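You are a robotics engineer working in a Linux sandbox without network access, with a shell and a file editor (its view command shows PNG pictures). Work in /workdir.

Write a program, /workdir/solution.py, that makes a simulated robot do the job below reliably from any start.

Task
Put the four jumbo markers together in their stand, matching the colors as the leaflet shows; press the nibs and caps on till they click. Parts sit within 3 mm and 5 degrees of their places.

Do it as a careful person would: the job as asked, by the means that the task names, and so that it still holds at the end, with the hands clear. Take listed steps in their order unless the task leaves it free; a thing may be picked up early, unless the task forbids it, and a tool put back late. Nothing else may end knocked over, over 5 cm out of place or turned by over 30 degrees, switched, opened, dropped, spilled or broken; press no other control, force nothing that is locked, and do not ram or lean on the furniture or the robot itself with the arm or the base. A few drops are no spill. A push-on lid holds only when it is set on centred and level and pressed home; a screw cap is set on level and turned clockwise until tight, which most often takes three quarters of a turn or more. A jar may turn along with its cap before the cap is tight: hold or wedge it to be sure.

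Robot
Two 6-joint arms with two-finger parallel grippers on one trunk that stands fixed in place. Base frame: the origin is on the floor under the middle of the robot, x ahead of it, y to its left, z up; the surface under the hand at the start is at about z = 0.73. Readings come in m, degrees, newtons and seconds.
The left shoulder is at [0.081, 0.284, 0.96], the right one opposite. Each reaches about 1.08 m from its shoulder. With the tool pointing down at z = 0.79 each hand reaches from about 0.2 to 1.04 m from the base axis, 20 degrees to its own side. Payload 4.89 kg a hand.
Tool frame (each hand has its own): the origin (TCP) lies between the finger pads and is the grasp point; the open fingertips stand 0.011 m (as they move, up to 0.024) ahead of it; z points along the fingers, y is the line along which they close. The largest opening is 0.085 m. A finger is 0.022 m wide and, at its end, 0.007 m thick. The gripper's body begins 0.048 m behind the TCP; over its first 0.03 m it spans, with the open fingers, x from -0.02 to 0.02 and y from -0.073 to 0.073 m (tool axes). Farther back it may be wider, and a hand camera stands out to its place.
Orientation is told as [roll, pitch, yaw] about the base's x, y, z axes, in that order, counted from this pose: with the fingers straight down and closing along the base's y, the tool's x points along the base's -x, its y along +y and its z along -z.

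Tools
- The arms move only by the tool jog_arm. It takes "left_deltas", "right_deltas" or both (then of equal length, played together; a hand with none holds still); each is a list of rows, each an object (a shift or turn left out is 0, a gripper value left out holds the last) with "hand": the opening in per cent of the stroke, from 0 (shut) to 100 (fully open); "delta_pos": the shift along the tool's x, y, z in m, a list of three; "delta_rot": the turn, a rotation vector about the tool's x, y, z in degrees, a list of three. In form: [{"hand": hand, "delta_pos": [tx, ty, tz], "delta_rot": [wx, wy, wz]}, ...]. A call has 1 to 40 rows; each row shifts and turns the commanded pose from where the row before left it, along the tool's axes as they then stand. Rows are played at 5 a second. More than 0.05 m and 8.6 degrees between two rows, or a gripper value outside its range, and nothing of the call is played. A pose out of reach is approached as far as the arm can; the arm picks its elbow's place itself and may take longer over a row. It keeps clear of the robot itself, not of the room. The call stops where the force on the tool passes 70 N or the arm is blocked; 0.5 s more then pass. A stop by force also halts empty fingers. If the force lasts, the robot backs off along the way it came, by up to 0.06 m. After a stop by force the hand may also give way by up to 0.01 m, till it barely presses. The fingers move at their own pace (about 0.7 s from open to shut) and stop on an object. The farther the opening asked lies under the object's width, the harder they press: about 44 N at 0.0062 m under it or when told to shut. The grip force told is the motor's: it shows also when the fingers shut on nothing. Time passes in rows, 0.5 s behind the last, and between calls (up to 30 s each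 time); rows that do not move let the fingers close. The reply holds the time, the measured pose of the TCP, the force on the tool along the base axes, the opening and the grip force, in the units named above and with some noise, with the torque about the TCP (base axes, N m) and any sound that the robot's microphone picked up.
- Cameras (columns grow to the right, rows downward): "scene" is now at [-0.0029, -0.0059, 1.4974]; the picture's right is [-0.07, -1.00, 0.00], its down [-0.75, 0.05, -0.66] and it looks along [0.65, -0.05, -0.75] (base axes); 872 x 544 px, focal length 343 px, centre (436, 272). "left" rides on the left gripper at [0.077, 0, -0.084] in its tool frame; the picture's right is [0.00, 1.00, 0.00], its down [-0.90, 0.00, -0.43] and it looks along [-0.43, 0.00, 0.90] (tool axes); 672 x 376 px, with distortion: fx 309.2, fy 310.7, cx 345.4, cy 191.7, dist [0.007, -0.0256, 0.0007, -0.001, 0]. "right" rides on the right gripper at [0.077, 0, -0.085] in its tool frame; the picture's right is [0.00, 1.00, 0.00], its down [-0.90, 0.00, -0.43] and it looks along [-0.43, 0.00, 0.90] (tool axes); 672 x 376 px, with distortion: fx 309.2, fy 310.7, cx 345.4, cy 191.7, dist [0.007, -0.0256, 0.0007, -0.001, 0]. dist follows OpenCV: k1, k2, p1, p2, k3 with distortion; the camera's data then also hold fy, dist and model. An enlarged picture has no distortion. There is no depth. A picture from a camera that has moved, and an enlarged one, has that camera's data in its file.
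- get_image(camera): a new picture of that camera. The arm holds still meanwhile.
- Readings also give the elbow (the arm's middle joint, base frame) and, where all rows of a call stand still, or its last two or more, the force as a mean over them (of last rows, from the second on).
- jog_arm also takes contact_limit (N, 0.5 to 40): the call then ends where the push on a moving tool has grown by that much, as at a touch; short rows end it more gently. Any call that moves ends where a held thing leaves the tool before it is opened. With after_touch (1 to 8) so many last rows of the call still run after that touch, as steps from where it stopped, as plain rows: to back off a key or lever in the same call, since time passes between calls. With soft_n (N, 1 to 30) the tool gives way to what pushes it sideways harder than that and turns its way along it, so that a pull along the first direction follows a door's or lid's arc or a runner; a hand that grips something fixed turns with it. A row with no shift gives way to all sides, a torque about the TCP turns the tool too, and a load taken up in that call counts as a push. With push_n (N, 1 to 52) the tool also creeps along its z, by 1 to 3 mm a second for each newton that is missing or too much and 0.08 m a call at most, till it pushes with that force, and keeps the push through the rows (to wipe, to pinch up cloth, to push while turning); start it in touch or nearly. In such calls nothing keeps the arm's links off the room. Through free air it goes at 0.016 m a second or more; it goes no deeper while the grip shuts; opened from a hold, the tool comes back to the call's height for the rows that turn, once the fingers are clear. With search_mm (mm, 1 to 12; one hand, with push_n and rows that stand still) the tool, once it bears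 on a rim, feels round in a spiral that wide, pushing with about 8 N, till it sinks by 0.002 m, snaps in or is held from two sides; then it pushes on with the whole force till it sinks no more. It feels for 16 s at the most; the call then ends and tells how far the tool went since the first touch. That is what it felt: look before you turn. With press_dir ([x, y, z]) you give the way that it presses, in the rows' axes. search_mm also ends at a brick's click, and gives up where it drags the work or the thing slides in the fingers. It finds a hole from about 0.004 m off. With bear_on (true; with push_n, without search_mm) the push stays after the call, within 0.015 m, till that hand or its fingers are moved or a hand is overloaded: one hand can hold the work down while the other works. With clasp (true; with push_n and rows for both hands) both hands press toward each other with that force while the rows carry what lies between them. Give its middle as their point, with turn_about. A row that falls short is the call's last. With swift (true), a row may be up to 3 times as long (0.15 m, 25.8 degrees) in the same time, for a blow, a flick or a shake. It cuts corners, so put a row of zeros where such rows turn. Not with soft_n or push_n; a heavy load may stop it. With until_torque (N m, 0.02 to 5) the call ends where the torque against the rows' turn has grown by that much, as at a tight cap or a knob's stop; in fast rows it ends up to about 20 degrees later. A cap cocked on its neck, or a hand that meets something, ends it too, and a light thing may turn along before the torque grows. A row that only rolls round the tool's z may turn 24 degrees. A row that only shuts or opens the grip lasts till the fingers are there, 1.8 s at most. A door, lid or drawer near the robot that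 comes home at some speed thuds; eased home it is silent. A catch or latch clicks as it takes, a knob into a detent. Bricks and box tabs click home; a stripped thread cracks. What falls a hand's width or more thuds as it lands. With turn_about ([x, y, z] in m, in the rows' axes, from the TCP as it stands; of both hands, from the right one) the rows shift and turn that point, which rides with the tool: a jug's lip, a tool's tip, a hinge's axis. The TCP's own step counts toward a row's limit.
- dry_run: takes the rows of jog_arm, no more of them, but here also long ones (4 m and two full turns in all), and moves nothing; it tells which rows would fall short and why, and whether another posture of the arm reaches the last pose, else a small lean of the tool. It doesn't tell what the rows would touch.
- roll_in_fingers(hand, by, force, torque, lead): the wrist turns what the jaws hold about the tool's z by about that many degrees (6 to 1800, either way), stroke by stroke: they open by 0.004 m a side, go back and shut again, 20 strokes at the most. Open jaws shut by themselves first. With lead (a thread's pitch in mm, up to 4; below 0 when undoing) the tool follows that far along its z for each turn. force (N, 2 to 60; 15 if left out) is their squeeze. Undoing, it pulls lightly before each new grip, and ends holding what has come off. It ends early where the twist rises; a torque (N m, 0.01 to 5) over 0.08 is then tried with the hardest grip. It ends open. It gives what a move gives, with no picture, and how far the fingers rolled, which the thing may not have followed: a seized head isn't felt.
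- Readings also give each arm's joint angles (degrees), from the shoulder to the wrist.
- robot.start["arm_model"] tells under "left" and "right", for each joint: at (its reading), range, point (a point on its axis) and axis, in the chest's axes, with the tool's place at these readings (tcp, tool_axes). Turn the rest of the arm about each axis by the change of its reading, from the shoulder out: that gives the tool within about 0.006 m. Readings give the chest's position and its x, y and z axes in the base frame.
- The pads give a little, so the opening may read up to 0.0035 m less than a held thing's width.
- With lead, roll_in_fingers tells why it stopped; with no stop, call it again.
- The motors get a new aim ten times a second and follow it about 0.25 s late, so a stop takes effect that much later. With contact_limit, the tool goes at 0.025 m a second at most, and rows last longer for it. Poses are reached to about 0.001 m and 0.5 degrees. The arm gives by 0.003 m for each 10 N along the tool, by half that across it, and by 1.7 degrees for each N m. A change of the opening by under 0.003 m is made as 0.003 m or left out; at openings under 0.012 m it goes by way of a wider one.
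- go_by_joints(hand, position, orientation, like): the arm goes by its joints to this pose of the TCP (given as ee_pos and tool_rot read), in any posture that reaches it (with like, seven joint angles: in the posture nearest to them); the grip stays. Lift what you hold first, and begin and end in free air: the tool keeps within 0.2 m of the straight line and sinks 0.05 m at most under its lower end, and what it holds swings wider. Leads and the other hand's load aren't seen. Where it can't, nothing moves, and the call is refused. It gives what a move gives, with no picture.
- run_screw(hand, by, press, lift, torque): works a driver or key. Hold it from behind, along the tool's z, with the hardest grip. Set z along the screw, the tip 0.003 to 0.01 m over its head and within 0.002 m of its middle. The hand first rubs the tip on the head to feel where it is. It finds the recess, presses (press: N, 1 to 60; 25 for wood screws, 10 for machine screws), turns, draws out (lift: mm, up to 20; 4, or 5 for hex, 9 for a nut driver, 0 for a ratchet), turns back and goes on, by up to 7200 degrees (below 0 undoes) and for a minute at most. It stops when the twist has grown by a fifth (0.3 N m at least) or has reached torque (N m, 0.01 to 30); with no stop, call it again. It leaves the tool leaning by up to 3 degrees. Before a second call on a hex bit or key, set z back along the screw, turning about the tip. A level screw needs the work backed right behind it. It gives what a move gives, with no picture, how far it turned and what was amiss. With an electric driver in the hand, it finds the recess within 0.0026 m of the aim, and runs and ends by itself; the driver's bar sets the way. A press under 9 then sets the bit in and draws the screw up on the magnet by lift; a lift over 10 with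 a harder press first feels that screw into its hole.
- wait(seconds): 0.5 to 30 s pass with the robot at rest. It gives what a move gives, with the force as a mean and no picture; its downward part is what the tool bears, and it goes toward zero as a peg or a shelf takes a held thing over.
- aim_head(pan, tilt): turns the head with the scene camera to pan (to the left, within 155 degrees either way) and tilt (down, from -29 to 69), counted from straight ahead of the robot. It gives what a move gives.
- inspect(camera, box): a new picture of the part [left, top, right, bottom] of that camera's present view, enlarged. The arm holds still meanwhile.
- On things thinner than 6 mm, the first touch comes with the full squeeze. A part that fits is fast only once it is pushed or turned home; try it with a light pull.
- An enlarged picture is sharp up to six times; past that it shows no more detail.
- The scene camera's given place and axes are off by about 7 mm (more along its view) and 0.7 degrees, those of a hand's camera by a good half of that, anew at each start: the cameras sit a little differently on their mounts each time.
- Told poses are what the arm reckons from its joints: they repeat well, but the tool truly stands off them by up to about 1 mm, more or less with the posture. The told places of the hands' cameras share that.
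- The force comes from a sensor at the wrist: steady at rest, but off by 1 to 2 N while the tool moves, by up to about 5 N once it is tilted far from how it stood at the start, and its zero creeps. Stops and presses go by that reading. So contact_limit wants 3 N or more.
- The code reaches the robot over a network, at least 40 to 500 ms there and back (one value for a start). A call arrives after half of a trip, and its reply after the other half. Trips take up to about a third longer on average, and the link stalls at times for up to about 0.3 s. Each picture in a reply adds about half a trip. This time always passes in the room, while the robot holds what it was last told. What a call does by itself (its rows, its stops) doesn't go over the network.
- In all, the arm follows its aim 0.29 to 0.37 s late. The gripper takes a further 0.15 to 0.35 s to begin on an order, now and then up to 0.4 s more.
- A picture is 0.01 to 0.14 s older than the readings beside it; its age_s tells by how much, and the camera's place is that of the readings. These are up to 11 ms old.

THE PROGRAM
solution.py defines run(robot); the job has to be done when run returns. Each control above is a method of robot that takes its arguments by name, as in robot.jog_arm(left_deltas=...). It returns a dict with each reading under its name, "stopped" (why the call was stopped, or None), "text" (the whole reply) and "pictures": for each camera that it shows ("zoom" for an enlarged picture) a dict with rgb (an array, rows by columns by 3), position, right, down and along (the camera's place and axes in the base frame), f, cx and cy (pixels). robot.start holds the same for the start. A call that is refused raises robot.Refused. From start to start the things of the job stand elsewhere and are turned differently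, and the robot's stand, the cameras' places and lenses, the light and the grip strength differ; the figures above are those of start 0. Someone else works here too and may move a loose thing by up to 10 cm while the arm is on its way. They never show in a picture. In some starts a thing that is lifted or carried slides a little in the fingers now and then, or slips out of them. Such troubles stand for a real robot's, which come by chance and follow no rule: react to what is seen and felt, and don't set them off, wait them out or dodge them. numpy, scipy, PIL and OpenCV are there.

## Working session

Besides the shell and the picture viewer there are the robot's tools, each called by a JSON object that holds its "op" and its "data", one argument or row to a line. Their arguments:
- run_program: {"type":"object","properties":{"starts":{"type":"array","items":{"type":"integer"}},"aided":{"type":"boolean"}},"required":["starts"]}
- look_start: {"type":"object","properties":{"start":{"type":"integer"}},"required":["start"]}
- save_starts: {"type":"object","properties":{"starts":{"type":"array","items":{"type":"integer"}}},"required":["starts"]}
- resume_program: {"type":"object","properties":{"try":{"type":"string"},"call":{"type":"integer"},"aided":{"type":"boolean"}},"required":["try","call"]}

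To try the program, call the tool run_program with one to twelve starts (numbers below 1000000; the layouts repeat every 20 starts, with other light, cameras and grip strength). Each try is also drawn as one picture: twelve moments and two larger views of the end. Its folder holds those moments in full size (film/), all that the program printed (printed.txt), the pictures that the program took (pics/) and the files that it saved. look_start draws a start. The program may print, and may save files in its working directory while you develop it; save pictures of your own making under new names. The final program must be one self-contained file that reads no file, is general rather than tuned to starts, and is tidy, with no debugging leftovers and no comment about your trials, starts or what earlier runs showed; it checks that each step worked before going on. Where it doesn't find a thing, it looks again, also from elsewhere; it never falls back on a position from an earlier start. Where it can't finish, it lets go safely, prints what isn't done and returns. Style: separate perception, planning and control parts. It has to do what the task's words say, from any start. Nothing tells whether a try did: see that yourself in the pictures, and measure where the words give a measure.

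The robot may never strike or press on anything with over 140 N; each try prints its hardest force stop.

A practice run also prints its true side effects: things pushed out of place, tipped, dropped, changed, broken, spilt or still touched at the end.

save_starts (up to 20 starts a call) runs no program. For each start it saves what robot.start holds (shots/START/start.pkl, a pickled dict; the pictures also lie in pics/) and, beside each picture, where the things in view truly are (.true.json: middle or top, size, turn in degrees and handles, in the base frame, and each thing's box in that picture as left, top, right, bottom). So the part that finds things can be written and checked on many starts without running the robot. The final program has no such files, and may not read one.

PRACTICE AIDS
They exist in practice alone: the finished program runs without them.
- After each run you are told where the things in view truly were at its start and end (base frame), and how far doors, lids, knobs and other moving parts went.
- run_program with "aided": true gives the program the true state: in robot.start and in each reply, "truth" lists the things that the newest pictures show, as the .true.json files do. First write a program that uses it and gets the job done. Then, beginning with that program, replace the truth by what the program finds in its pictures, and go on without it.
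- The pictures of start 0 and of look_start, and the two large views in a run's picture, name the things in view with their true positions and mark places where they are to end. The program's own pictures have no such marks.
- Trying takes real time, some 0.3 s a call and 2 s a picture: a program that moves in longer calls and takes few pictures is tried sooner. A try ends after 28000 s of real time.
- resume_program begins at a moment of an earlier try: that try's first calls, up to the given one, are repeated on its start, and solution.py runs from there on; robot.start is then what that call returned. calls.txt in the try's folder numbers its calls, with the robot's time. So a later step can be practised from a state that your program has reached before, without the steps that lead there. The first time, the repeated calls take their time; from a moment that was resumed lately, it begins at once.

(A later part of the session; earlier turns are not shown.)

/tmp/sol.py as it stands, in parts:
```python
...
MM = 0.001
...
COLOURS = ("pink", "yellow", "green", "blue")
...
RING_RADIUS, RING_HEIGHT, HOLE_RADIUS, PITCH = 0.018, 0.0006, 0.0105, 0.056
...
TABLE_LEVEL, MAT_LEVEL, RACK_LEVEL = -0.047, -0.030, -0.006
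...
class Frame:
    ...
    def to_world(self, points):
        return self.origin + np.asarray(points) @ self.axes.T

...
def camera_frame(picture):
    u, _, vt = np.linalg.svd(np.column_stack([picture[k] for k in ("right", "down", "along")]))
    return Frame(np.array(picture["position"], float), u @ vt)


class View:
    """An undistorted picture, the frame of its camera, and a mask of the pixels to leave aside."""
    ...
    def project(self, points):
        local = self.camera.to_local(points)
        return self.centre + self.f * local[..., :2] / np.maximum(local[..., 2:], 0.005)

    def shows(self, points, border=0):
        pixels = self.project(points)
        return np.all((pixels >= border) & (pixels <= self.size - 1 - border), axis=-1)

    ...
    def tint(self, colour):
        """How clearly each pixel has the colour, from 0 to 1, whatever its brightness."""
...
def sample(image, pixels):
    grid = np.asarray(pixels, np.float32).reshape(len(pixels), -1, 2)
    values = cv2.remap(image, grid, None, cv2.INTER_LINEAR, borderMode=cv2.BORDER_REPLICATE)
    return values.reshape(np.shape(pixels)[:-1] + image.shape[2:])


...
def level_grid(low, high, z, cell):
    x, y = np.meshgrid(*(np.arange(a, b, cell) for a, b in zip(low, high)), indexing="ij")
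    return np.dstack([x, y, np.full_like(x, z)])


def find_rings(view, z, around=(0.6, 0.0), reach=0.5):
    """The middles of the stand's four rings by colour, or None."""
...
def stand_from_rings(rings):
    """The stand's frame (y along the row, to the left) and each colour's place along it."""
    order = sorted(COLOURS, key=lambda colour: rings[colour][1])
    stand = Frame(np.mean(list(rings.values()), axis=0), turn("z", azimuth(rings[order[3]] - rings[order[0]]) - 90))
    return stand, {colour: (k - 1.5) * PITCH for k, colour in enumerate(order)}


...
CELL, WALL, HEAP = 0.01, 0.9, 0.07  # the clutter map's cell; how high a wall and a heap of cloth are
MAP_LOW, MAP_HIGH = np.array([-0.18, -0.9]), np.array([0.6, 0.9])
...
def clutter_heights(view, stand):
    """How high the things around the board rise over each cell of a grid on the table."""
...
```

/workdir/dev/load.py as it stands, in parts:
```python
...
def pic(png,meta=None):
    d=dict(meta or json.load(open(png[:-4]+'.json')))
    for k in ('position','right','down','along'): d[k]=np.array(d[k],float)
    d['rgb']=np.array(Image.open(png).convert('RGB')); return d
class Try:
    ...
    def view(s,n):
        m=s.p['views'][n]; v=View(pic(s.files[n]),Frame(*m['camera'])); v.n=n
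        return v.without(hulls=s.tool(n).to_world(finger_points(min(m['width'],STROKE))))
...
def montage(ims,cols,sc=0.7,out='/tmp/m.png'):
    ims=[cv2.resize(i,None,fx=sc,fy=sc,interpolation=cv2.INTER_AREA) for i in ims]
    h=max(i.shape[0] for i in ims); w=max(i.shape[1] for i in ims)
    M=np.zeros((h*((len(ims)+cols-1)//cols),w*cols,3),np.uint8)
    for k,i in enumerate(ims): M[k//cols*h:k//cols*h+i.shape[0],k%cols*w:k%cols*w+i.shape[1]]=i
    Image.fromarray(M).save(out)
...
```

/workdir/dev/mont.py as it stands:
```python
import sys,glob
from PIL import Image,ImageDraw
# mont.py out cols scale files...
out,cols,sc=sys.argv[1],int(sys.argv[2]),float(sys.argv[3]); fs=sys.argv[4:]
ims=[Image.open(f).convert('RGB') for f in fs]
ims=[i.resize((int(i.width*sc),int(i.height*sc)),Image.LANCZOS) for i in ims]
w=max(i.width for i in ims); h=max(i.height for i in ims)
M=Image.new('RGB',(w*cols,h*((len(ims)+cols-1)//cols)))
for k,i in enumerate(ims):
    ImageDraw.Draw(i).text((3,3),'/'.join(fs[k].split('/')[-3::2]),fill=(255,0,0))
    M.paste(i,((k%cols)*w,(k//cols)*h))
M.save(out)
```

```bash
cd /workdir; ls runs/013_start202/pics runs/013_start214/pics; cat > dev/t10.py <<'E'
from load import *
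ims=[]
for d in ('runs/013_start202','runs/013_start214'):
  for f in sorted(glob.glob(d+'/pics/*_scene.png'))[1:3]:
    p=pic(f); v=View(p,camera_frame(p)); r=find_rings(v,0.777); print(f,p['position'],r and stand_from_rings(r)[0].origin)
    im=p['rgb'].copy()
    if r:
        st,_=stand_from_rings(r); h=clutter_heights(v,st); g=level_grid(MAP_LOW,MAP_HIGH,TABLE_LEVEL,CELL)
        px=v.project(st.to_world(g))
        for u,hh in zip(px[h>0],h[h>0]): cv2.circle(im,tuple(np.round(u).astype(int)),1,(255,0,0) if hh>0.3 else (0,0,255),-1)
    ims.append(im)
montage(ims,2,1.0)
E
python dev/t10.py
```

```text
runs/013_start202/pics:
000_left.json
000_left.png
000_right.json
000_right.png
000_scene.json
000_scene.png
004_scene.json
004_scene.png

runs/013_start214/pics:
000_left.json
000_left.png
000_right.json
000_right.png
000_scene.json
000_scene.png
004_scene.json
004_scene.png
006_scene.json
006_scene.png
008_scene.json
008_scene.png
010_scene.json
010_scene.png
012_scene.json
012_scene.png
runs/013_start202/pics/004_scene.png [-0.  -0.   1.5] [0.5 0.  0.8]
runs/013_start214/pics/004_scene.png [-0.  -0.   1.5] None
runs/013_start214/pics/006_scene.png [-0.   0.   1.5] None
```

View /tmp/m.png

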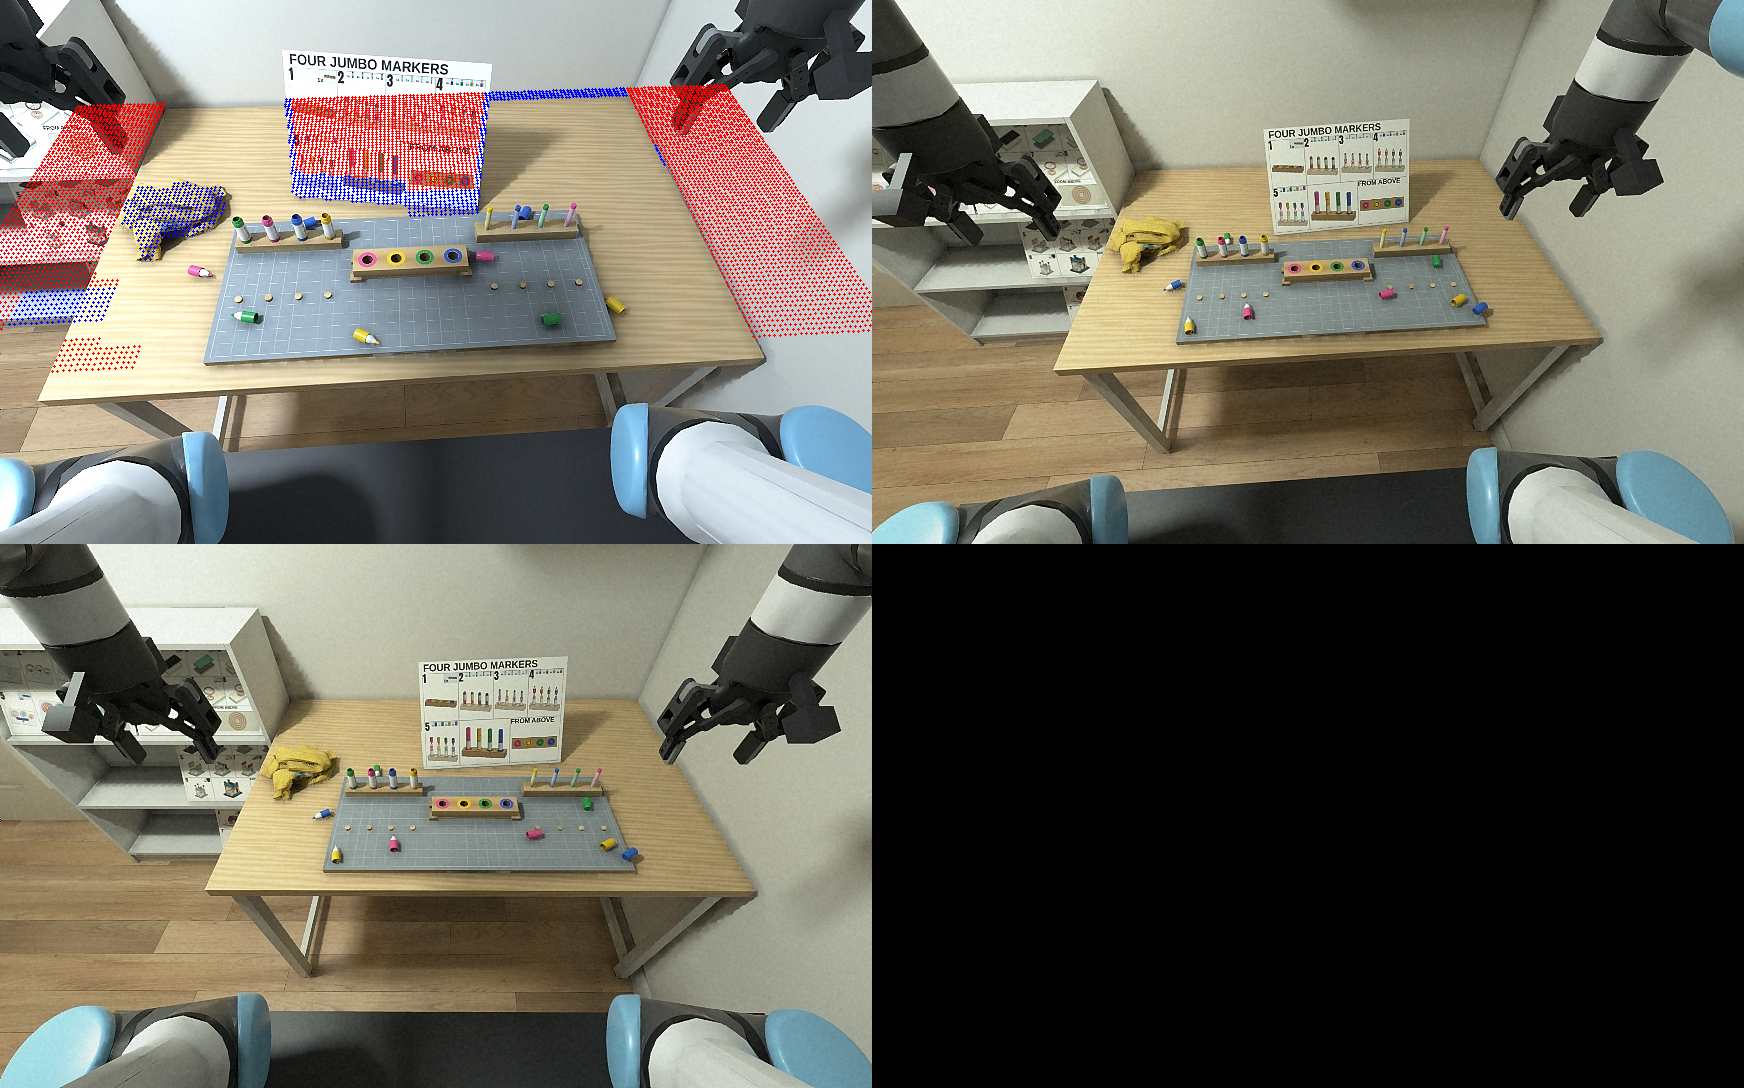

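```bash
cd /workdir; ls shots | tr '\n' ' '; cat > dev/t11.py <<'E'
from load import *
import sol
def scores(view,z,around=(0.6,0),reach=0.5):
    cell = 2 * MM
    grid = level_grid(np.subtract(around, reach), np.add(around, reach), z, cell)
    radius = np.hypot(*np.mgrid[-13:14, -13:14]) * cell
    ring = (radius > HOLE_RADIUS + MM) & (radius < RING_RADIUS - MM)
    halo = (radius > RING_RADIUS + 2 * MM) & (radius < RING_RADIUS + 7 * MM)
    kernel = (ring / ring.sum() - halo / halo.sum()).astype(np.float32)
    pixels, shown = view.project(grid), view.shows(grid)
    for colour in COLOURS:
        score = cv2.filter2D(sample(view.tint(colour), pixels) * shown, -1, kernel)
        tops = (score == cv2.dilate(score, np.ones((11, 11)))) & (score > 0.05)
        print(colour,[(round(float(s),2),(p[:2]*1000).astype(int).tolist()) for s,p in sorted(zip(score[tops], grid[tops]), key=lambda peak: -peak[0])[:6]])
p=pic('runs/013_start214/pics/004_scene.png'); v=View(p,camera_frame(p)); scores(v,0.777)
p=pic('runs/013_start202/pics/004_scene.png')
for u in [(100,355),(90,305),(150,330),(400,365),(680,300),(760,250),(820,300),(400,180),(320,100),(400,300),(550,180)]: print(u,p['rgb'][u[1]-2:u[1]+3,u[0]-2:u[0]+3].mean(axis=(0,1)))
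E
python dev/t11.py
```

```text
0 1 10 11 12 13 14 15 16 17 18 19 2 3 4 5 6 7 8 9 pink [(0.44, [536, -233]), (0.34, [508, 94]), (0.32, [506, 108]), (0.19, [756, 170]), (0.18, [750, 192]), (0.12, [640, -15])]
yellow [(0.52, [640, -69]), (0.4, [478, 226]), (0.39, [510, -405]), (0.3, [754, 58]), (0.23, [670, 402]), (0.22, [880, -281])]
green [(0.49, [640, -125]), (0.37, [638, -383]), (0.33, [756, 232]), (0.32, [750, 248]), (0.29, [882, -317]), (0.29, [888, -299])]
blue [(0.35, [640, -181]), (0.34, [478, -445]), (0.25, [754, 114]), (0.24, [752, 134]), (0.21, [614, 276]), (0.2, [610, 288])]
(100, 355) [254.9 253.4 224.1]
(90, 305) [253.1 248.2 210.2]
(150, 330) [254.7 251.2 217. ]
(400, 365) [174.6 160.4 128.8]
(680, 300) [186.6 170.6 134.9]
(760, 250) [199.1 207.9 206.7]
(820, 300) [200.1 209.9 209.8]
(400, 180) [237.6 240.6 239.1]
(320, 100) [254.4 254.7 254.6]
(400, 300) [129.6 146.7 158.7]
(550, 180) [193.2 176.6 139.3]
```

{"op": "save_starts", "data": {
  "starts": [300,301,302,303,304,305,306,307,308,309,310,311,312,313,314,315,316,317,318,319]
}}

```text
shots/300: start.pkl, pics/000_scene.true.json, pics/000_right.true.json, pics/000_left.true.json
shots/301: start.pkl, pics/000_scene.true.json, pics/000_right.true.json, pics/000_left.true.json
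shots/302: start.pkl, pics/000_scene.true.json, pics/000_right.true.json, pics/000_left.true.json
shots/303: start.pkl, pics/000_scene.true.json, pics/000_right.true.json, pics/000_left.true.json
shots/304: start.pkl, pics/000_scene.true.json, pics/000_right.true.json, pics/000_left.true.json
shots/305: start.pkl, pics/000_scene.true.json, pics/000_right.true.json, pics/000_left.true.json
shots/306: start.pkl, pics/000_scene.true.json, pics/000_right.true.json, pics/000_left.true.json
shots/307: start.pkl, pics/000_scene.true.json, pics/000_right.true.json, pics/000_left.true.json
shots/308: start.pkl, pics/000_scene.true.json, pics/000_right.true.json, pics/000_left.true.json
shots/309: start.pkl, pics/000_scene.true.json, pics/000_right.true.json, pics/000_left.true.json
shots/310: start.pkl, pics/000_scene.true.json, pics/000_right.true.json, pics/000_left.true.json
shots/311: start.pkl, pics/000_scene.true.json, pics/000_right.true.json, pics/000_left.true.json
shots/312: start.pkl, pics/000_scene.true.json, pics/000_right.true.json, pics/000_left.true.json
shots/313: start.pkl, pics/000_scene.true.json, pics/000_right.true.json, pics/000_left.true.json
shots/314: start.pkl, pics/000_scene.true.json, pics/000_right.true.json, pics/000_left.true.json
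shots/315: start.pkl, pics/000_scene.true.json, pics/000_right.true.json, pics/000_left.true.json
shots/316: start.pkl, pics/000_scene.true.json, pics/000_right.true.json, pics/000_left.true.json
shots/317: start.pkl, pics/000_scene.true.json, pics/000_right.true.json, pics/000_left.true.json
shots/318: start.pkl, pics/000_scene.true.json, pics/000_right.true.json, pics/000_left.true.json
shots/319: start.pkl, pics/000_scene.true.json, pics/000_right.true.json, pics/000_left.true.json
```

```bash
cd /workdir; for s in 201 203 207 212; do echo "--- $s"; grep "==\|seating\|SETBACK\|top press\|heard\|end cpu" runs/013_start$s/log.txt | cut -c1-150 | sed 's/ l \[.*heard/ heard/; s/ r \[.*heard/ heard/' | awk '{printf "%s\n",$0}' | head -70; done 2>/dev/null | head -150
```

```text
--- 201
  21.2 #14   SETBACK the arm has no free way there
  45.6 #31   SETBACK the arm has no free way there
  53.3 #37   == pink barrel 0
 108.7 #72    seating 69 [-0.3 84.1 -0.4] lean [-0.2  0.9] proud 1.16 true (-0.5, 0)
 108.7 #72   == yellow barrel 0
 150.1 #101   seating 98 [-0.4 28.  -0.2] lean [-0.1  0.2] proud 1.14 true (-0.5, 0)
 150.1 #101  == green barrel 0
 204.4 #137   seating 134 [ -0.1 -28.2  -0.5] lean [-0.5  0.6] proud 1.14 true (-0.5, 0)
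 204.4 #137  == blue barrel 0
 252.3 #169   seating 166 [  0.1 -84.3  -0.3] lean [-0.4  0. ] proud 1.31 true (-0.5, 0)
 252.3 #169  == pink core 0
 302.3 #198   seating 195 [-0.6 83.9  0.2] lean [ 0.7 -0. ] proud None true (0.0, 0)
 302.3 #198  SETBACK it isn't on its marker
 305.6 #199  == yellow core 0
 348.7 #226   seating 223 [-0.6 27.5  0.6] lean [ 0.7 -0.3] proud None true (0.0, 0)
 348.7 #226  SETBACK it isn't on its marker
 352.0 #227  == green core 0
 400.1 #256   seating 253 [ -0.4 -28.2   0.3] lean [ 0.7 -0.6] proud None true (0.0, 0)
 400.1 #256  SETBACK it isn't on its marker
 403.4 #257  == blue core 0
 445.9 #284   seating 281 [ -0.3 -84.4   0.4] lean [ 0.7 -0.6] proud None true (0.0, 0)
 445.9 #284  SETBACK it isn't on its marker
 449.1 #285  == pink core 1
 453.5 #291   seating 288 [-0.7 83.9  0.2] lean [0.8 0.1] proud None true (0.0, 0)
 508.1 #333  SETBACK it is nowhere to be seen
 511.7 #334  == yellow core 1
 518.8 #340   seating 337 [-0.9 27.3  0.6] lean [ 0.5 -0.2] proud None true (0.0, 0)
 571.9 #382  SETBACK it is nowhere to be seen
 575.4 #383  == green core 1
 582.1 #389   seating 386 [ -0.4 -28.3   0.3] lean [ 0.3 -0.3] proud 0.58 true (0.0, 0)
 582.1 #389  == blue core 1
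 587.8 #395   seating 392 [ -0.4 -84.4   0.5] lean [ 0.7 -0.6] proud None true (0.0, 0)
 640.8 #437  SETBACK it is nowhere to be seen
 644.3 #438  == pink core 2
 651.1 #444   seating 441 [-0.9 83.5  0.5] lean [0.5 0.1] proud None true (0.0, 0)
 703.5 #486  SETBACK it is nowhere to be seen
 707.0 #487  == yellow core 2
 713.9 #493   seating 490 [-0.6 27.9  0.7] lean [ 0.5 -0.2] proud -0.61 true (0.0, 0)
 713.9 #493  == blue core 2
 719.9 #499   seating 496 [ -0.6 -84.4   0.7] lean [ 0.8 -0.6] proud None true (0.0, 0)
 773.0 #541  SETBACK it is nowhere to be seen
 776.5 #542  == pink core 3
 783.3 #548   seating 545 [-1.  83.8  0.7] lean [ 0.5 -0.1] proud None true (0.0, 0)
 835.9 #590  SETBACK it is nowhere to be seen
 839.4 #591  == blue core 3
 845.9 #597   seating 594 [ -0.5 -84.8   0.8] lean [ 0.6 -0.1] proud -0.6 true (0.0, 0)
 845.9 #597  == pink core 4
 850.6 #603   seating 600 [-0.9 84.   0.7] lean [ 0.5 -0. ] proud None true (0.0, 0)
 903.8 #645  SETBACK it is nowhere to be seen
 907.3 #646  == pink core 5
 914.0 #652   seating 649 [-1.  83.4  0.7] lean [0.4 0. ] proud None true (0.0, 0)
 966.3 #694  SETBACK it is nowhere to be seen
 969.7 #695  == yellow nib 0
1091.2 #761   seating 758 [-0.1 27.8  0.3] lean [ 0.7 -0.2] proud 1.74 true (1.0, 0)
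1091.2 #761   top press
1114.6 #775      heard: snap']
1130.5 #787   seating 784 [-0.4 28.1  0.6] lean [1.  0.3] proud 0.04 true (-0.0, 0)
1130.5 #787  == green nib 0
1183.0 #817      heard: snap']
1198.9 #829   seating 826 [  0.4 -28.4   0.2] lean [ 1.1 -0.8] proud 0.26 true (-0.0, 0)
1198.9 #829  == blue nib 0
1318.8 #902   seating 899 [  0.2 -84.1   0.4] lean [ 1.2 -0.7] proud 1.68 true (1.0, 0)
1318.8 #902   top press
1345.0 #918      heard: snap']
1364.3 #932   seating 929 [  0.3 -84.3   0.2] lean [0.7 0.1] proud 0.5 true (-0.0, 0)
1364.3 #932  == yellow cap 0
1432.1 #973   seating 970 [ 0.2 27.9  0.3] lean [0.5 0.2] proud 1.66 true (1.0, 0)
1432.1 #973   top press
1450.9 #984      heard: snap']
1467.1 #996   seating 993 [-0.  27.7  0.5] lean [0.7 0.3] proud 0.55 true (0.0, 0)
--- 203
  46.4 #37   == pink barrel 0
  98.6 #73    seating 70 [-0.9 84.  -0.3] lean [0.4 1.9] proud 1.07 true (-0.5, 0)
  98.6 #73   == yellow barrel 0
 143.3 #107   seating 104 [-0.5 27.7 -0.1] lean [-0.2  1.7] proud 0.92 true (-0.5, 0)
 143.3 #107  == green barrel 0
 210.9 #157   seating 154 [ -0.5 -28.    0. ] lean [-0.6  1.5] proud 0.57 true (-0.5, 0)
 210.9 #157  == blue barrel 0
 254.1 #189   seating 186 [  0.  -83.9   0. ] lean [-0.6  1. ] proud 0.84 true (-0.5, 0)
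 254.1 #189  == pink core 0
 337.6 #252   seating 249 [-1.9 84.3  0.6] lean [0.4 0.5] proud None true (0.0, 0)
 337.6 #252  SETBACK it isn't on its marker
 340.6 #253  == yellow core 0
 383.7 #282   seating 279 [-1.3 28.4  0.2] lean [ 0.4 -0.2] proud None true (0.0, 0)
 383.7 #282  SETBACK it isn't on its marker
 386.6 #283  == green core 0
 431.0 #312   seating 309 [ -0.4 -27.6   0.3] lean [0.5 0.3] proud None true (0.0, 0)
 431.0 #312  SETBACK it isn't on its marker
 434.0 #313  == blue core 0
 476.1 #342   seating 339 [  0.  -83.2   0.7] lean [0.2 0.5] proud None true (0.0, 0)
 476.1 #342  SETBACK it isn't on its marker
 479.0 #343  == pink core 1
 482.7 #349   seating 346 [-2.  84.6  0.6] lean [0.3 0.4] proud None true (0.0, 0)
 530.3 #391  SETBACK it is nowhere to be seen
 533.5 #392  == yellow core 1
 539.9 #398   seating 395 [-0.7 27.9  0.6] lean [-0.  -0.1] proud None true (0.0, 0)
 586.3 #440  SETBACK it is nowhere to be seen
 589.6 #441  == green core 1
 595.6 #447   seating 444 [ -0.5 -27.6   0.1] lean [0.6 0.5] proud -0.08 true (0.0, 0)
 595.6 #447  == blue core 1
 600.3 #453   seating 450 [ -0.1 -83.7   0.6] lean [0.4 0.6] proud None true (0.0, 0)
 647.2 #495  SETBACK it is nowhere to be seen
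 650.3 #496  == pink core 2
 656.6 #502   seating 499 [-1.5 84.2  0.5] lean [-0.1  0.3] proud None true (0.0, 0)
 703.2 #544  SETBACK it is nowhere to be seen
 706.4 #545  == yellow core 2
 712.7 #551   seating 548 [-1.  28.2  0.4] lean [0.2 0.1] proud -0.26 true (0.0, 0)
 712.7 #551  == blue core 2
 717.8 #557   seating 554 [ -0.2 -83.1   0.5] lean [0.4 0.3] proud None true (0.0, 0)
 764.1 #599  SETBACK it is nowhere to be seen
 767.3 #600  == pink core 3
 773.6 #606   seating 603 [-1.2 84.   0.4] lean [-0.1  0.3] proud None true (0.0, 0)
 819.5 #648  SETBACK it is nowhere to be seen
 822.7 #649  == blue core 3
 828.5 #655   seating 652 [  0.1 -83.3   0.6] lean [0.5 0.4] proud -0.76 true (0.0, 0)
 828.5 #655  == pink core 4
 832.4 #661   seating 658 [-1.8 84.4  0.4] lean [0.5 0.5] proud None true (0.0, 0)
 878.9 #703  SETBACK it is nowhere to be seen
 882.0 #704  == pink core 5
 888.3 #710   seating 707 [-1.3 84.1  0.4] lean [0.  0.3] proud None true (0.0, 0)
 935.0 #752  SETBACK it is nowhere to be seen
 938.2 #753  == yellow nib 0
1025.5 #809      heard: snap']
1040.2 #821   seating 818 [-0.9 28.7  0.3] lean [0.5 0.5] proud -0.02 true (-0.0, 0)
1040.2 #821  == green nib 0
1157.2 #893   seating 890 [  0.1 -27.3   0. ] lean [ 0.7 -0.4] proud 1.91 true (1.0, 0)
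1157.2 #893   top press
1174.5 #904      heard: snap']
1187.8 #915   seating 912 [ -0.2 -27.6   0.4] lean [ 0.7 -0.3] proud 0.66 true (-0.0, 0)
1187.8 #915  == blue nib 0
1258.0 #961   seating 958 [  0.6 -83.4  -0. ] lean [ 0.8 -0.2] proud 2.1 true (1.0, 0)
1258.0 #961   top press
1279.0 #975      heard: snap']
1295.2 #988   seating 985 [  0.6 -83.6   0.3] lean [0.9 0.3] proud 0.54 true (-0.0, 0)
1295.2 #988  == yellow cap 0
1361.2 #1032  seating 1029 [-0.6 28.2  0.4] lean [0.2 0.3] proud 1.3 true (1.0, 0)
1361.2 #1032  top press
1381.3 #1045     heard: snap']
1396.3 #1057  seating 1054 [-0.8 28.4  0.4] lean [0.5 0.3] proud 0.09 true (0.0, 0)
1396.3 #1057 == green cap 0
1505.9 #1127  seating 1124 [  0.1 -27.7  -0.2] lean [0.5 0.2] proud 1.92 true (1.0, 0)
--- 207
  47.8 #35   == pink barrel 0
 101.6 #71    seating 68 [-0.3 84.4  0. ] lean [-0.5  0.1] proud 1.21 true (-0.5, 0)
 101.6 #71   == yellow barrel 0
 149.2 #106   seating 103 [-0.2 28.4 -0.2] lean [-0.4 -0. ] proud 1.18 true (-0.5, 0)
 149.2 #106  == green barrel 0
 199.2 #141   seating 138 [  0.  -27.9  -0.1] lean [-0.6 -0.5] proud 1.15 true (-0.5, 0)
 199.2 #141  == blue barrel 0
```

```bash
cd /workdir/runs; ls 013_start201/o_019[5-8]* 013_start203/o_0249* 013_start203/o_025[0-2]*; python ../dev/mont.py /tmp/m.png 2 1.0 013_start201/o_019[58]_seating.jpg 013_start201/o_022[36]_seating.jpg 013_start203/o_0249_seating.jpg 013_start203/o_0312_seating.jpg
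```

```text
013_start201/o_0195_seating.jpg
013_start201/o_0198_seating.jpg
013_start203/o_0249_seating.jpg
013_start203/o_0252_seating.jpg
```

View /tmp/m.png

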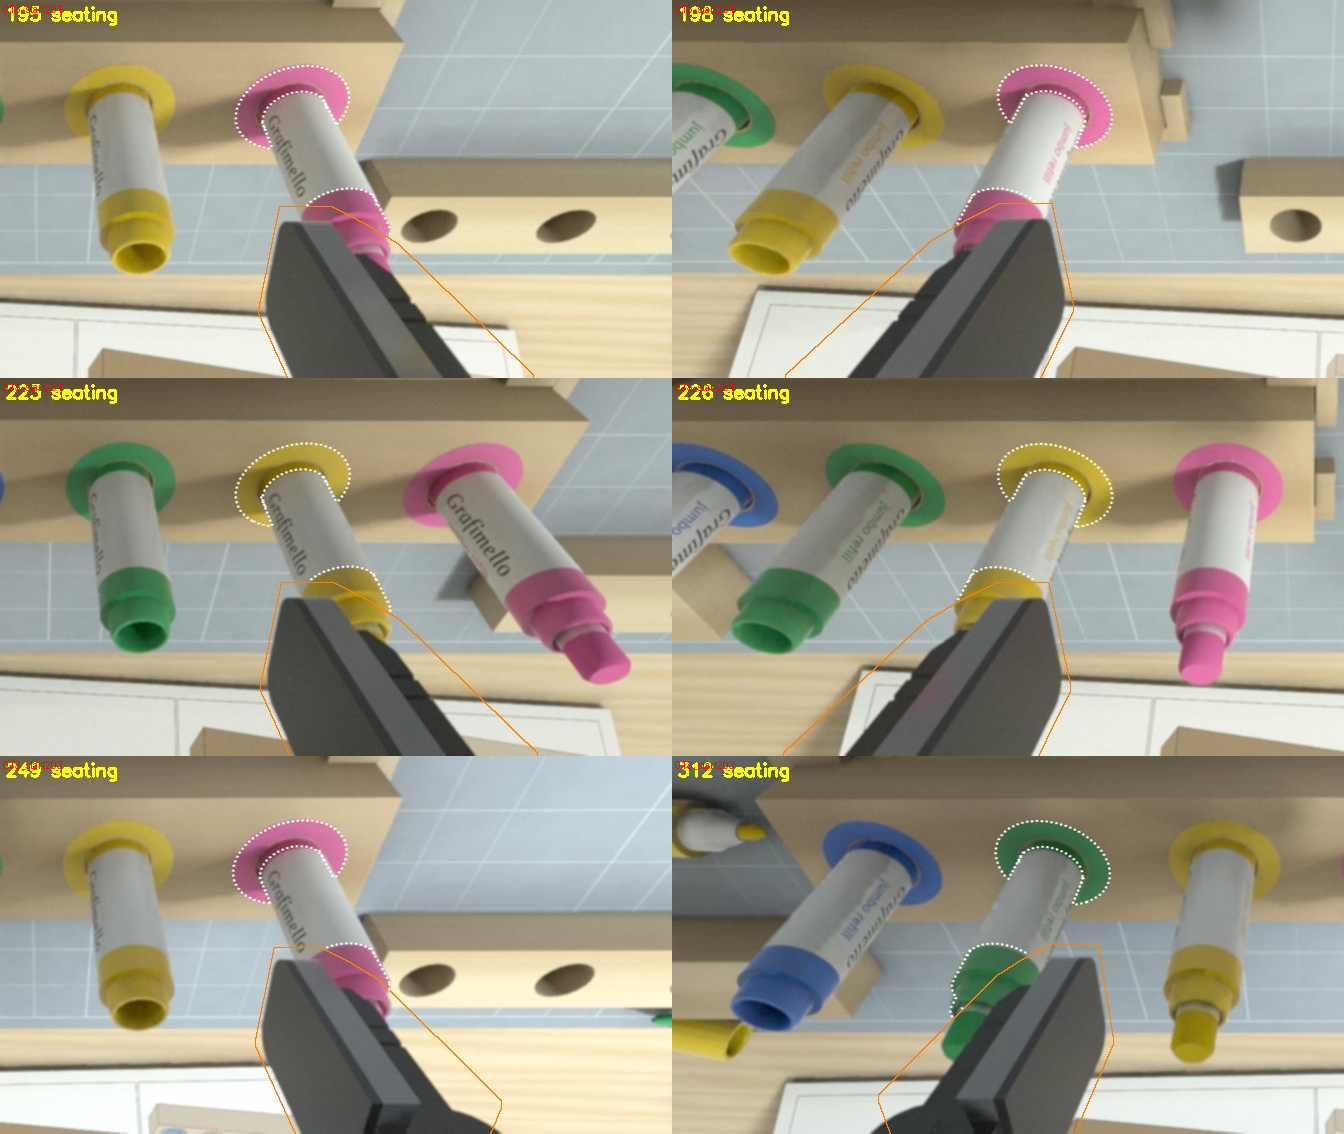

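```bash
cd /workdir; cat > dev/lg.sh <<'E'
#!/bin/bash
# lg.sh try from to : compact log between sim times
awk -v a=${2:-0} -v b=${3:-99999} '$1>=a && $1<=b' /workdir/runs/$1/log.txt | grep -v "seen \|!! wrong" | grep -v "^ *[0-9.]* #[0-9]* *[lr] \[\|  ease\|  feed" | tr -s ' ' | cut -c1-${4:-170}
E
chmod +x dev/lg.sh; dev/lg.sh 013_start201 969 2000
```

```text
 969.7 #695 == yellow nib 0
 982.4 #703 orient yellow nib [-142.4 146.7 -19.9] az -77 lean 90.0 0.98 err [-0.1 -0.6 0.4] tilt 90 
 982.4 #703 pick left w 20 play 14 h 12 yaw 0 tilt -45 roll 0.0
 988.5 #707 refine 707 [-142.4 146.9 -20.1] az -77 lean 90.1 moved [-0.1 0.2 -0.2] 0.99 err [-0.3 -0.4 0.2] tilt 90
1000.6 #713 picked w 19.6 g 43
1005.4 #716 held 716 foot change [-0.7 0.1 0. ] axis [ 1.5 -0.3 -0. ] 0.94 err [-0.5 -0.3 1.3] tilt 0
1007.6 #718 target 718 [ 0.2 27.5 60.2] change [ 0.3 -0.2 -0.5] lean [-0.7 -0.7] 0.70
1019.9 #725 feel_round
1044.8 #732 held 732 foot change [-0.2 -0.3 0. ] axis [-0.1 0.1 0. ] 0.96 err [-0.6 -0.7 0.6] tilt 1
1047.2 #734 target 734 [ 0.8 27.5 60.3] change [ 0.6 -0. 0. ] lean [-2. -0.9] 0.75
1061.1 #742 feel_round
1091.2 #761 seating 758 [-0.1 27.8 0.3] lean [ 0.7 -0.2] proud 1.74 true (1.0, 0)
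1091.2 #761 top press
1130.5 #787 seating 784 [-0.4 28.1 0.6] lean [1. 0.3] proud 0.04 true (-0.0, 0)
1130.5 #787 == green nib 0
1140.1 #793 orient green nib [ 38.2 349.5 -19.9] az 124 lean 90.1 0.77 err [-1. -0.7 0.4] tilt 90 
1140.1 #793 pick left w 20 play 14 h 12 yaw 0 tilt -45 roll 0.0
1146.0 #797 refine 797 [ 38.3 349.6 -19.4] az 123 lean 90.1 moved [0.2 0. 0.5] 1.00 err [-0.8 -0.6 0.9] tilt 90
1158.2 #803 picked w 19.6 g 43
1165.0 #806 held 806 foot change [-0.8 -0. 0. ] axis [ 1.3 -0.4 -0. ] 0.97 err [-0.1 -0.5 1. ] tilt 0
1167.2 #808 target 808 [ 0.2 -28.6 60.4] change [0.3 0. 0. ] lean [-1.2 0.3] 0.82
1198.9 #829 seating 826 [ 0.4 -28.4 0.2] lean [ 1.1 -0.8] proud 0.26 true (-0.0, 0)
1198.9 #829 == blue nib 0
1208.3 #835 orient blue nib [122.1 329.7 -19.6] az 110 lean 90.0 0.96 err [-0.9 -0.1 0.8] tilt 90 
1208.3 #835 pick left w 20 play 6 h 6 yaw 0 tilt 0 roll 0
1213.3 #839 refine 839 [122.3 329.6 -19.5] az 109 lean 90.2 moved [ 0.3 -0. -0. ] 0.99 err [-0.6 -0.1 0.7] tilt 90
1225.0 #845 picked w 19.6 g 43
1246.6 #856 laid down
1258.6 #863 orient blue nib [-148. 219.4 -19.9] az -0 lean 89.9 1.00 err [-0.1 -0.6 0.4] tilt 90 
1258.6 #863 pick left w 20 play 14 h 12 yaw 0 tilt -45 roll 0.0
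1264.3 #867 refine 867 [-148. 219.1 -19.9] az -0 lean 89.9 moved [ 0. -0.3 0. ] 1.00 err [-0.1 -1. 0.5] tilt 90
1276.0 #873 picked w 19.6 g 43
1280.1 #876 held 876 foot change [-0.4 -0.2 0.5] axis [ 1.4 0.2 -0. ] 0.97 err [-0.3 0.3 1.3] tilt 1
1282.3 #878 target 878 [ -0. -84.7 60.5] change [-0.2 0.2 -0.3] lean [-1.6 0.2] 0.76
1318.8 #902 seating 899 [ 0.2 -84.1 0.4] lean [ 1.2 -0.7] proud 1.68 true (1.0, 0)
1318.8 #902 top press
1364.3 #932 seating 929 [ 0.3 -84.3 0.2] lean [0.7 0.1] proud 0.5 true (-0.0, 0)
1364.3 #932 == yellow cap 0
1377.2 #940 orient yellow cap [ 48.4 -430.5 -36.7] az 138 lean 90.0 0.98 err [-0.3 -0.5 0.7] tilt 90 [(937, 'head', [0.09, 0.15]), (940, 'foot', [0.73, 0.49])]
1377.2 #940 pick right w 20 play 14 h 18 yaw 0 tilt -45 roll 0.0
1383.1 #944 refine 944 [ 48.7 -430.6 -36.6] az 138 lean 90.1 moved [0.4 0. 0.1] 1.00 err [ 0.1 -0.4 0.7] tilt 90
1395.2 #950 picked w 20.0 g 42
1402.3 #953 held 953 foot change [ 0.9 -0.1 0.1] axis [-0.4 0.2 -0. ] 0.90 err [ 0.5 -0.1 0.9] tilt 1
1404.4 #955 target 955 [ 1.8 28.3 82.9] change [ 0.8 -0.1 -0.7] lean [0.4 0. ] 0.97
1432.1 #973 seating 970 [ 0.2 27.9 0.3] lean [0.5 0.2] proud 1.66 true (1.0, 0)
1432.1 #973 top press
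1467.1 #996 seating 993 [-0. 27.7 0.5] lean [0.7 0.3] proud 0.55 true (0.0, 0)
1467.1 #996 == green cap 0
1478.1 #1002 orient green cap [ 118.3 -414.8 -36.9] az 145 lean 90.0 0.92 err [-0.5 -0.3 0.4] tilt 90 [(999, 'head', [0.15, 0.11]), (1002, 'foot', [0.91, 0.53])]
1478.1 #1002 pick right w 20 play 14 h 18 yaw 0 tilt -35 roll 0.0
1483.6 #1006 refine 1006 [ 119.7 -413.8 -37.2] az 145 lean 89.9 moved [ 1.4 0.9 -0.2] 0.92 err [0.9 0.7 0.2] tilt 90
1495.3 #1012 picked w 20.0 g 43
1501.4 #1015 held 1015 foot change [ 0. -0.1 0.9] axis [ 0.6 -0.5 -0. ] 0.92 err [ 0.5 -0.3 0.3] tilt 1
1503.6 #1017 target 1017 [ 1.8 -29. 83.2] change [-0.3 0.7 0. ] lean [ 0.6 -0.1] 0.97
1534.4 #1037 seating 1034 [ 0.7 -28.5 -0.1] lean [ 0.8 -0.4] proud 2.14 true (1.0, 0)
1534.4 #1037 top press
1570.7 #1061 seating 1058 [ 0.5 -28.2 -0. ] lean [ 0.7 -0.3] proud 0.89 true (0.0, 0)
1570.7 #1061 == blue cap 0
1582.1 #1067 orient blue cap [ -49.3 -425.7 -36.7] az 119 lean 89.8 0.90 err [-0.5 -0.9 0.7] tilt 90 [(1064, 'foot', [0.74, 0.53]), (1067, 'head', [0.01, 0.21])]
1582.1 #1067 pick right w 20 play 14 h 18 yaw 0 tilt -45 roll 0.0
1590.6 #1071 refine 1071 [ -49. -425.8 -36.7] az 119 lean 89.9 moved [ 0.4 -0.1 -0. ] 1.00 err [-0.1 -1. 0.6] tilt 90
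1602.8 #1077 picked w 20.0 g 43
1608.3 #1080 held 1080 foot change [ 0.7 -0.1 0. ] axis [ 0.6 -0.1 -0. ] 0.94 err [ 0.6 -0.3 0.7] tilt 1
1610.6 #1082 target 1082 [ 1. -83.8 83.3] change [-0.3 0.4 0.1] lean [-0.2 0.1] 0.96
1638.1 #1100 seating 1097 [ 0.5 -84.4 0.3] lean [-0.1 0.5] proud 0.45 true (0.0, 0)
1642.0 #1102 end cpu 62
```

```bash
cd /workdir; awk '$1>=1007 && $1<=1130' runs/013_start201/log.txt | tr -s ' ' | cut -c1-170
```

```text
1007.6 #718 target 718 [ 0.2 27.5 60.2] change [ 0.3 -0.2 -0.5] lean [-0.7 -0.7] 0.70
1012.5 #721 feed 0.019 4.5 [ 3.1 -2.6 3.5]
1015.4 #722 l [-16.3 27.2 81.9] [-0.4 46.8 0.3] F [ 2.7 -2.3 4.9] w 19.6 ['contac'] stopped in row 11 (left hand): touch by as muc []
1016.9 #723 l [-16.4 27.2 81.8] [-0.3 46.8 0.2] F [ 2.8 -2.3 6.2] w 19.6 [] []
1018.4 #724 l [-16.7 27.1 81.7] [-0.3 46.9 0.2] F [ 2.6 -2.2 8.2] w 19.6 [] []
1018.4 #724 ease [ 3.1 -2.6 3.5]
1019.9 #725 l [-16.8 27.1 81.9] [-0.4 46.8 0.2] F [ 3. -2.4 4.6] w 19.6 [] []
1019.9 #725 feel_round
1037.4 #726 l [-14.6 27.6 81.5] [ 0.5 47. -0.2] F [ 1.6 -2.1 12.1] w 19.6 ['push_n', 'search', 'press_'] ['the left tool went since the first touch: [0.0016, 0.0007, 0.0]
1037.4 #726 ease [ 3.1 -2.6 3.5]
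1038.8 #727 l [-14.4 28. 81.7] [ 0. 47.1 -0.2] F [ 2.1 -2.4 6.8] w 19.6 [] []
1040.3 #728 l [-14.5 28. 81.8] [ 0. 47. -0.2] F [ 2.7 -2.4 4.2] w 19.6 [] []
1044.8 #732 held 732 foot change [-0.2 -0.3 0. ] axis [-0.1 0.1 0. ] 0.96 err [-0.6 -0.7 0.6] tilt 1
1047.2 #734 target 734 [ 0.8 27.5 60.3] change [ 0.6 -0. 0. ] lean [-2. -0.9] 0.75
1052.1 #737 feed 0.0189 4.5 [ 2.9 -2.3 3.4]
1054.9 #738 l [-15.6 27.9 81.9] [ 0.4 46.6 0. ] F [ 3.1 -2. 4.7] w 19.6 ['contac'] stopped in row 11 (left hand): touch by as muc []
1056.6 #739 l [-15.7 27.9 81.9] [ 0.4 46.6 0. ] F [ 3. -2. 6.] w 19.6 [] []
1058.1 #740 l [-15.9 27.8 81.8] [ 0.4 46.7 -0.1] F [ 2.8 -2. 8.1] w 19.6 [] []
1058.1 #740 ease [ 2.9 -2.3 3.4]
1059.6 #741 l [-16. 27.8 81.8] [ 0.4 46.6 0. ] F [ 3.1 -1.8 6.3] w 19.6 [] []
1061.1 #742 l [-15.1 27.6 82. ] [ 0.4 46.6 0. ] F [ 2.9 -1.7 3.9] w 19.6 [] []
1061.1 #742 feel_round
1066.2 #743 l [-15.2 29.3 76.3] [ 0.8 47.2 -0.5] F [ 2.9 -2.1 6. ] w 19.6 ['push_n', 'search', 'press_'] stopped in row 4 (left hand): it sank and bears again, or is held
1066.2 #743 feed 0.0035 16 [ 2.9 -2.3 3.4]
1067.7 #744 l [-15.6 29.1 75.8] [ 0.9 47.3 -0.6] F [ 2.6 -2.2 9.4] w 19.6 [] []
1069.2 #745 l [-15.2 28.9 75.3] [ 1. 47.6 -0.8] F [ 2.4 -2.5 14.4] w 19.6 [] []
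1070.7 #746 l [-14.7 29. 75.1] [ 1.1 47.7 -0.9] F [ 1.8 -2.2 18.2] w 19.6 [] []
1072.2 #747 l [-15.1 29. 74.8] [ 1.2 47.9 -0.9] F [ 2.5 -2.2 19. ] w 19.6 [] []
1073.7 #748 l [-15.2 29.3 74.8] [ 1.2 48. -1. ] F [ 2.1 -2.1 20.6] w 19.6 [] []
1073.7 #748 ease [ 2.9 -2.3 3.4]
1075.1 #749 l [-15.6 29. 75.5] [ 1. 47.5 -0.8] F [ 2.8 -2.5 13.8] w 19.6 [] []
1076.6 #750 l [-14.9 29.5 76. ] [ 0.8 47.2 -0.6] F [ 2.2 -2.5 7.6] w 19.6 [] []
1078.1 #751 l [-15.2 29.4 76. ] [ 0.8 47.2 -0.5] F [ 2.4 -2.4 6.6] w 19.6 [] []
1079.6 #752 l [-15.3 29.4 76.2] [ 0.8 47.1 -0.5] F [ 2.9 -2.4 4.3] w 19.6 [] []
1091.2 #761 seating 758 [-0.1 27.8 0.3] lean [ 0.7 -0.2] proud 1.74 true (1.0, 0)
1091.2 #761 top press
1105.6 #769 feed 0.0087 55 [ 0.1 -0.4 0.9]
1107.0 #770 l [ 0.9 27.7 105.8] [-0.2 0.2 0.2] F [ 0.4 -0.4 1.8] w 14.4 ['contac'] stopped in row 4 (left hand): touch by as much []
1108.5 #771 l [ 1.2 27.5 105.6] [-0.2 0.2 0.2] F [-0.1 -0.2 6.6] w 14.4 [] []
1110.0 #772 l [ 1.7 27.1 105.8] [-0.2 0.3 0.2] F [-0.5 0. 10.9] w 14.4 [] []
1111.6 #773 l [ 1.7 27.5 105.7] [-0.2 0.4 0. ] F [-0.1 -0.1 14.7] w 14.4 [] []
1113.1 #774 l [ 1.1 27. 105.4] [-0.2 0.6 -0.1] F [ 0.4 0.4 19.6] w 14.4 [] []
1114.6 #775 l [ 1.2 27.1 104.3] [-0.2 0.5 -0.1] F [-1. 0.3 21.6] w 14.4 [] ['heard: snap']
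1114.6 #775 ease [ 0.1 -0.4 0.9]
1116.1 #776 l [ 0.7 27.4 104.4] [-0.2 0.6 -0.2] F [ 0.5 -0.5 14.6] w 14.4 [] []
1117.5 #777 l [ 0.9 27.6 104.6] [-0.2 0.4 -0.1] F [ 0.4 -0.8 6.2] w 14.4 [] []
1119.0 #778 l [ 1. 27.5 104.7] [-0.2 0.3 0.1] F [ 0.4 -0.4 3.2] w 14.4 [] []
```

```bash
cd /workdir; for s in 203 207 212; do echo "--- $s"; dev/lg.sh 013_start$s 0 9999 140 | grep -v "refine\|picked\| held\| target\|orient" | grep -v "core\|nowhere\|seating" | cut -d' ' -f2,4- | sed 's/ roll 0.0//; s/ yaw 0//' | tr '\n' '|' ; echo; done
```

```text
--- 203
5.3 board [476.5 6. 777. ] 0.6820603931726481|21.7 cal [4, 4, 4, 4] [ 76. 0.3 -86.8] [465.3 5.2 777. ] res 0.09|43.2 cal [4, 4, 4, 4] [ 75.7 -2.4 -88.7] [464.6 5.1 776.6] res 0.07|46.4 == pink barrel 0|50.1 pick left w 20 play 14 h 70 yaw -1 tilt 0|98.6 == yellow barrel 0|98.6 pick left w 20 play 14 h 70 yaw -1 tilt 0|143.3 == green barrel 0|143.3 pick left w 20 play 14 h 70 yaw -1 tilt 0|210.9 == blue barrel 0|210.9 pick left w 20 play 14 h 70 yaw -1 tilt 0|290.9 pick right w 10 play 14 h 80 yaw -1 tilt 0|337.6 SETBACK it isn't on its marker|340.6 pick right w 10 play 14 h 80 yaw -1 tilt 0|383.7 SETBACK it isn't on its marker|386.6 pick right w 10 play 14 h 80 yaw -1 tilt 0|431.0 SETBACK it isn't on its marker|434.0 pick right w 10 play 14 h 80 yaw -1 tilt 0|476.1 SETBACK it isn't on its marker|938.2 == yellow nib 0|946.8 pick right w 20 play 14 h 12 tilt 0 roll 0|980.7 laid down|991.1 pick right w 20 play 14 h 12 tilt -45|#821 green nib 0|#829 left w 48 play 14 h 24 yaw 90 tilt 0|#850 down|#857 left w 20 play 14 h 12 tilt -45|#877|#893 press|#915 blue nib 0|#921 left w 20 play 14 h 12 tilt -35|#942|#961 press|#988 yellow cap 0|#996 right w 20 play 9 h 18 yaw -6 tilt -28|#1032 press|#1057 green cap 0|#1063 right w 20 play 14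 h 0 yaw 180 tilt -45 roll -13|#1084 down|#1091 right w 20 play 14 h 18 tilt -45|#1127 press|#1150 blue cap 0|#1156 right w 20 play 14 h 18 tilt -28|#1189 cpu 68|
--- 207
5.1 board [605.5 48. 777. ] -0.6820603931726481|21.0 cal [4, 4, 4, 4] [ 82.5 2.4 -90.5] [615.3 54.6 777. ] res 0.05|44.4 cal [4, 4, 4, 4] [ 80.6 -0.2 -87.8] [615. 54.3 776.2] res 0.07|47.8 == pink barrel 0|51.9 pick left w 20 play 14 h 70 yaw -0 tilt 0|101.6 == yellow barrel 0|101.6 pick left w 20 play 14 h 70 yaw -0 tilt 0|149.2 == green barrel 0|149.2 pick left w 20 play 14 h 70 yaw -0 tilt 0|199.2 == blue barrel 0|199.2 pick left w 20 play 14 h 70 yaw -0 tilt 0|251.1 pick right w 10 play 14 h 80 yaw -0 tilt 0|294.5 pick right w 10 play 14 h 80 yaw -0 tilt 0|340.6 pick right w 10 play 14 h 80 yaw -0 tilt 0|386.4 pick right w 10 play 14 h 80 yaw -0 tilt 0|427.7 == pink nib 0|440.2 pick left w 48 play 14 h 24 yaw 90 tilt 0|480.1 laid down|492.2 pick left w 20 play 14 h 12 tilt -45|527.3 feel_round|563.8 == yellow nib 0|572.9 pick left w 20 play 14 h 12 tilt -45|627.1 == green nib 0|635.9 pick left w 20 play 14 h 12 tilt -45|673.2 feel_round|709.5 feel_round|747.0 feel_round|803.7 == blue nib 0|813.1 pick left w 20 play 14 h 12 tilt -45|869.3 top press|908.2 == pink cap 0|919.9 == yellow cap 0|934.3 pick right w 20 play 14 h 18 tilt -35|986.3 top press|#644 green cap 0|#650 right w 20 play 14 h 18 tilt -45|#687 press|#712 blue cap 0|#718 right w 20 play 14 h 18 tilt -35|#750 pink cap 1|#770 left w 20 play 14 h 18 tilt -45|#810 cpu 22|
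--- 212
5.0 board [462. -35. 777.] 0.0|27.3 cal [4, 4, 4, 4] [ 77. 6. -86.9] [464.4 -45.2 775.9] res 0.07|55.8 cal [4, 4, 4, 4] [ 76.9 -1.5 -86.2] [464.8 -45.1 776.2] res 0.09|60.1 == pink barrel 0|65.0 pick left w 20 play 14 h 70 yaw -0 tilt 0|122.0 == yellow barrel 0|122.0 pick left w 20 play 14 h 70 yaw -0 tilt 0|175.4 == green barrel 0|175.4 pick left w 20 play 14 h 70 yaw -0 tilt 0|233.6 == blue barrel 0|233.6 pick left w 20 play 14 h 70 yaw -0 tilt 0|295.7 pick right w 10 play 14 h 80 yaw -0 tilt 0|350.5 pick right w 10 play 14 h 80 yaw -0 tilt 0|405.3 SETBACK it isn't on its marker|409.1 pick right w 10 play 14 h 80 yaw -0 tilt 0|463.1 SETBACK it isn't on its marker|467.0 pick right w 10 play 14 h 80 yaw -0 tilt 0|523.3 SETBACK it isn't on its marker|623.8 == pink nib 0|636.5 pick left w 20 play 14 h 12 tilt -45|678.1 feel_round|717.7 feel_round|756.8 == green nib 0|769.7 pick left w 20 play 14 h 12 tilt -45|814.5 feel_round|859.3 feel_round|900.4 feel_round|941.6 feel_round|978.2 == blue nib 0|992.8 pick left w 48 play 14 h 24 yaw 90 tilt 25|#530 down|#537 left w 20 play 14 h 12 tilt -45|#574 press|#601 yellow nib 0|#609 right w 20 play 14 h 12 yaw -6 tilt -28|#611 right hand would fall short: row 3 (row 3: the arm would meet the robot's body; short by 0.003 m and 2.0 degrees; no clear p|#612 right hand would fall short: row 4 (row 4: the arm would meet the robot's body; short by 0.01 m and 1.0 degrees; no clear po|#613 right hand would fall short: row 5 (row 5: the arm would meet the robot's body; short by 0.026 m and 0.0 degrees; no clear p|#613 the arm has no free way there|#614 yellow nib 1|#630 right w 20 play 14 h 12 yaw 180 tilt 0 roll 0|#649 down|#656 right w 20 play 14 h 12 yaw 6 tilt -45|#694 press|#722 yellow cap 0|#729 green cap 0|#735 right w 20 play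 9 h 18 yaw -6 tilt -35|#769 press|#794 blue cap 0|#800 right w 20 play 14 h 8 tilt 0 roll 0|#822 down|#829 right w 20 play 14 h 18 tilt -45|#863 press|#887 pink cap 0|#895 left w 20 play 14 h 18 tilt -45|#931 press|#956 yellow cap 1|#979 right w 34 play 9 h 17 yaw -90 tilt -25|#999 down|#1006 right w 20 play 14 h 18 tilt -45|#1042 press|#1069 cpu 33|
```

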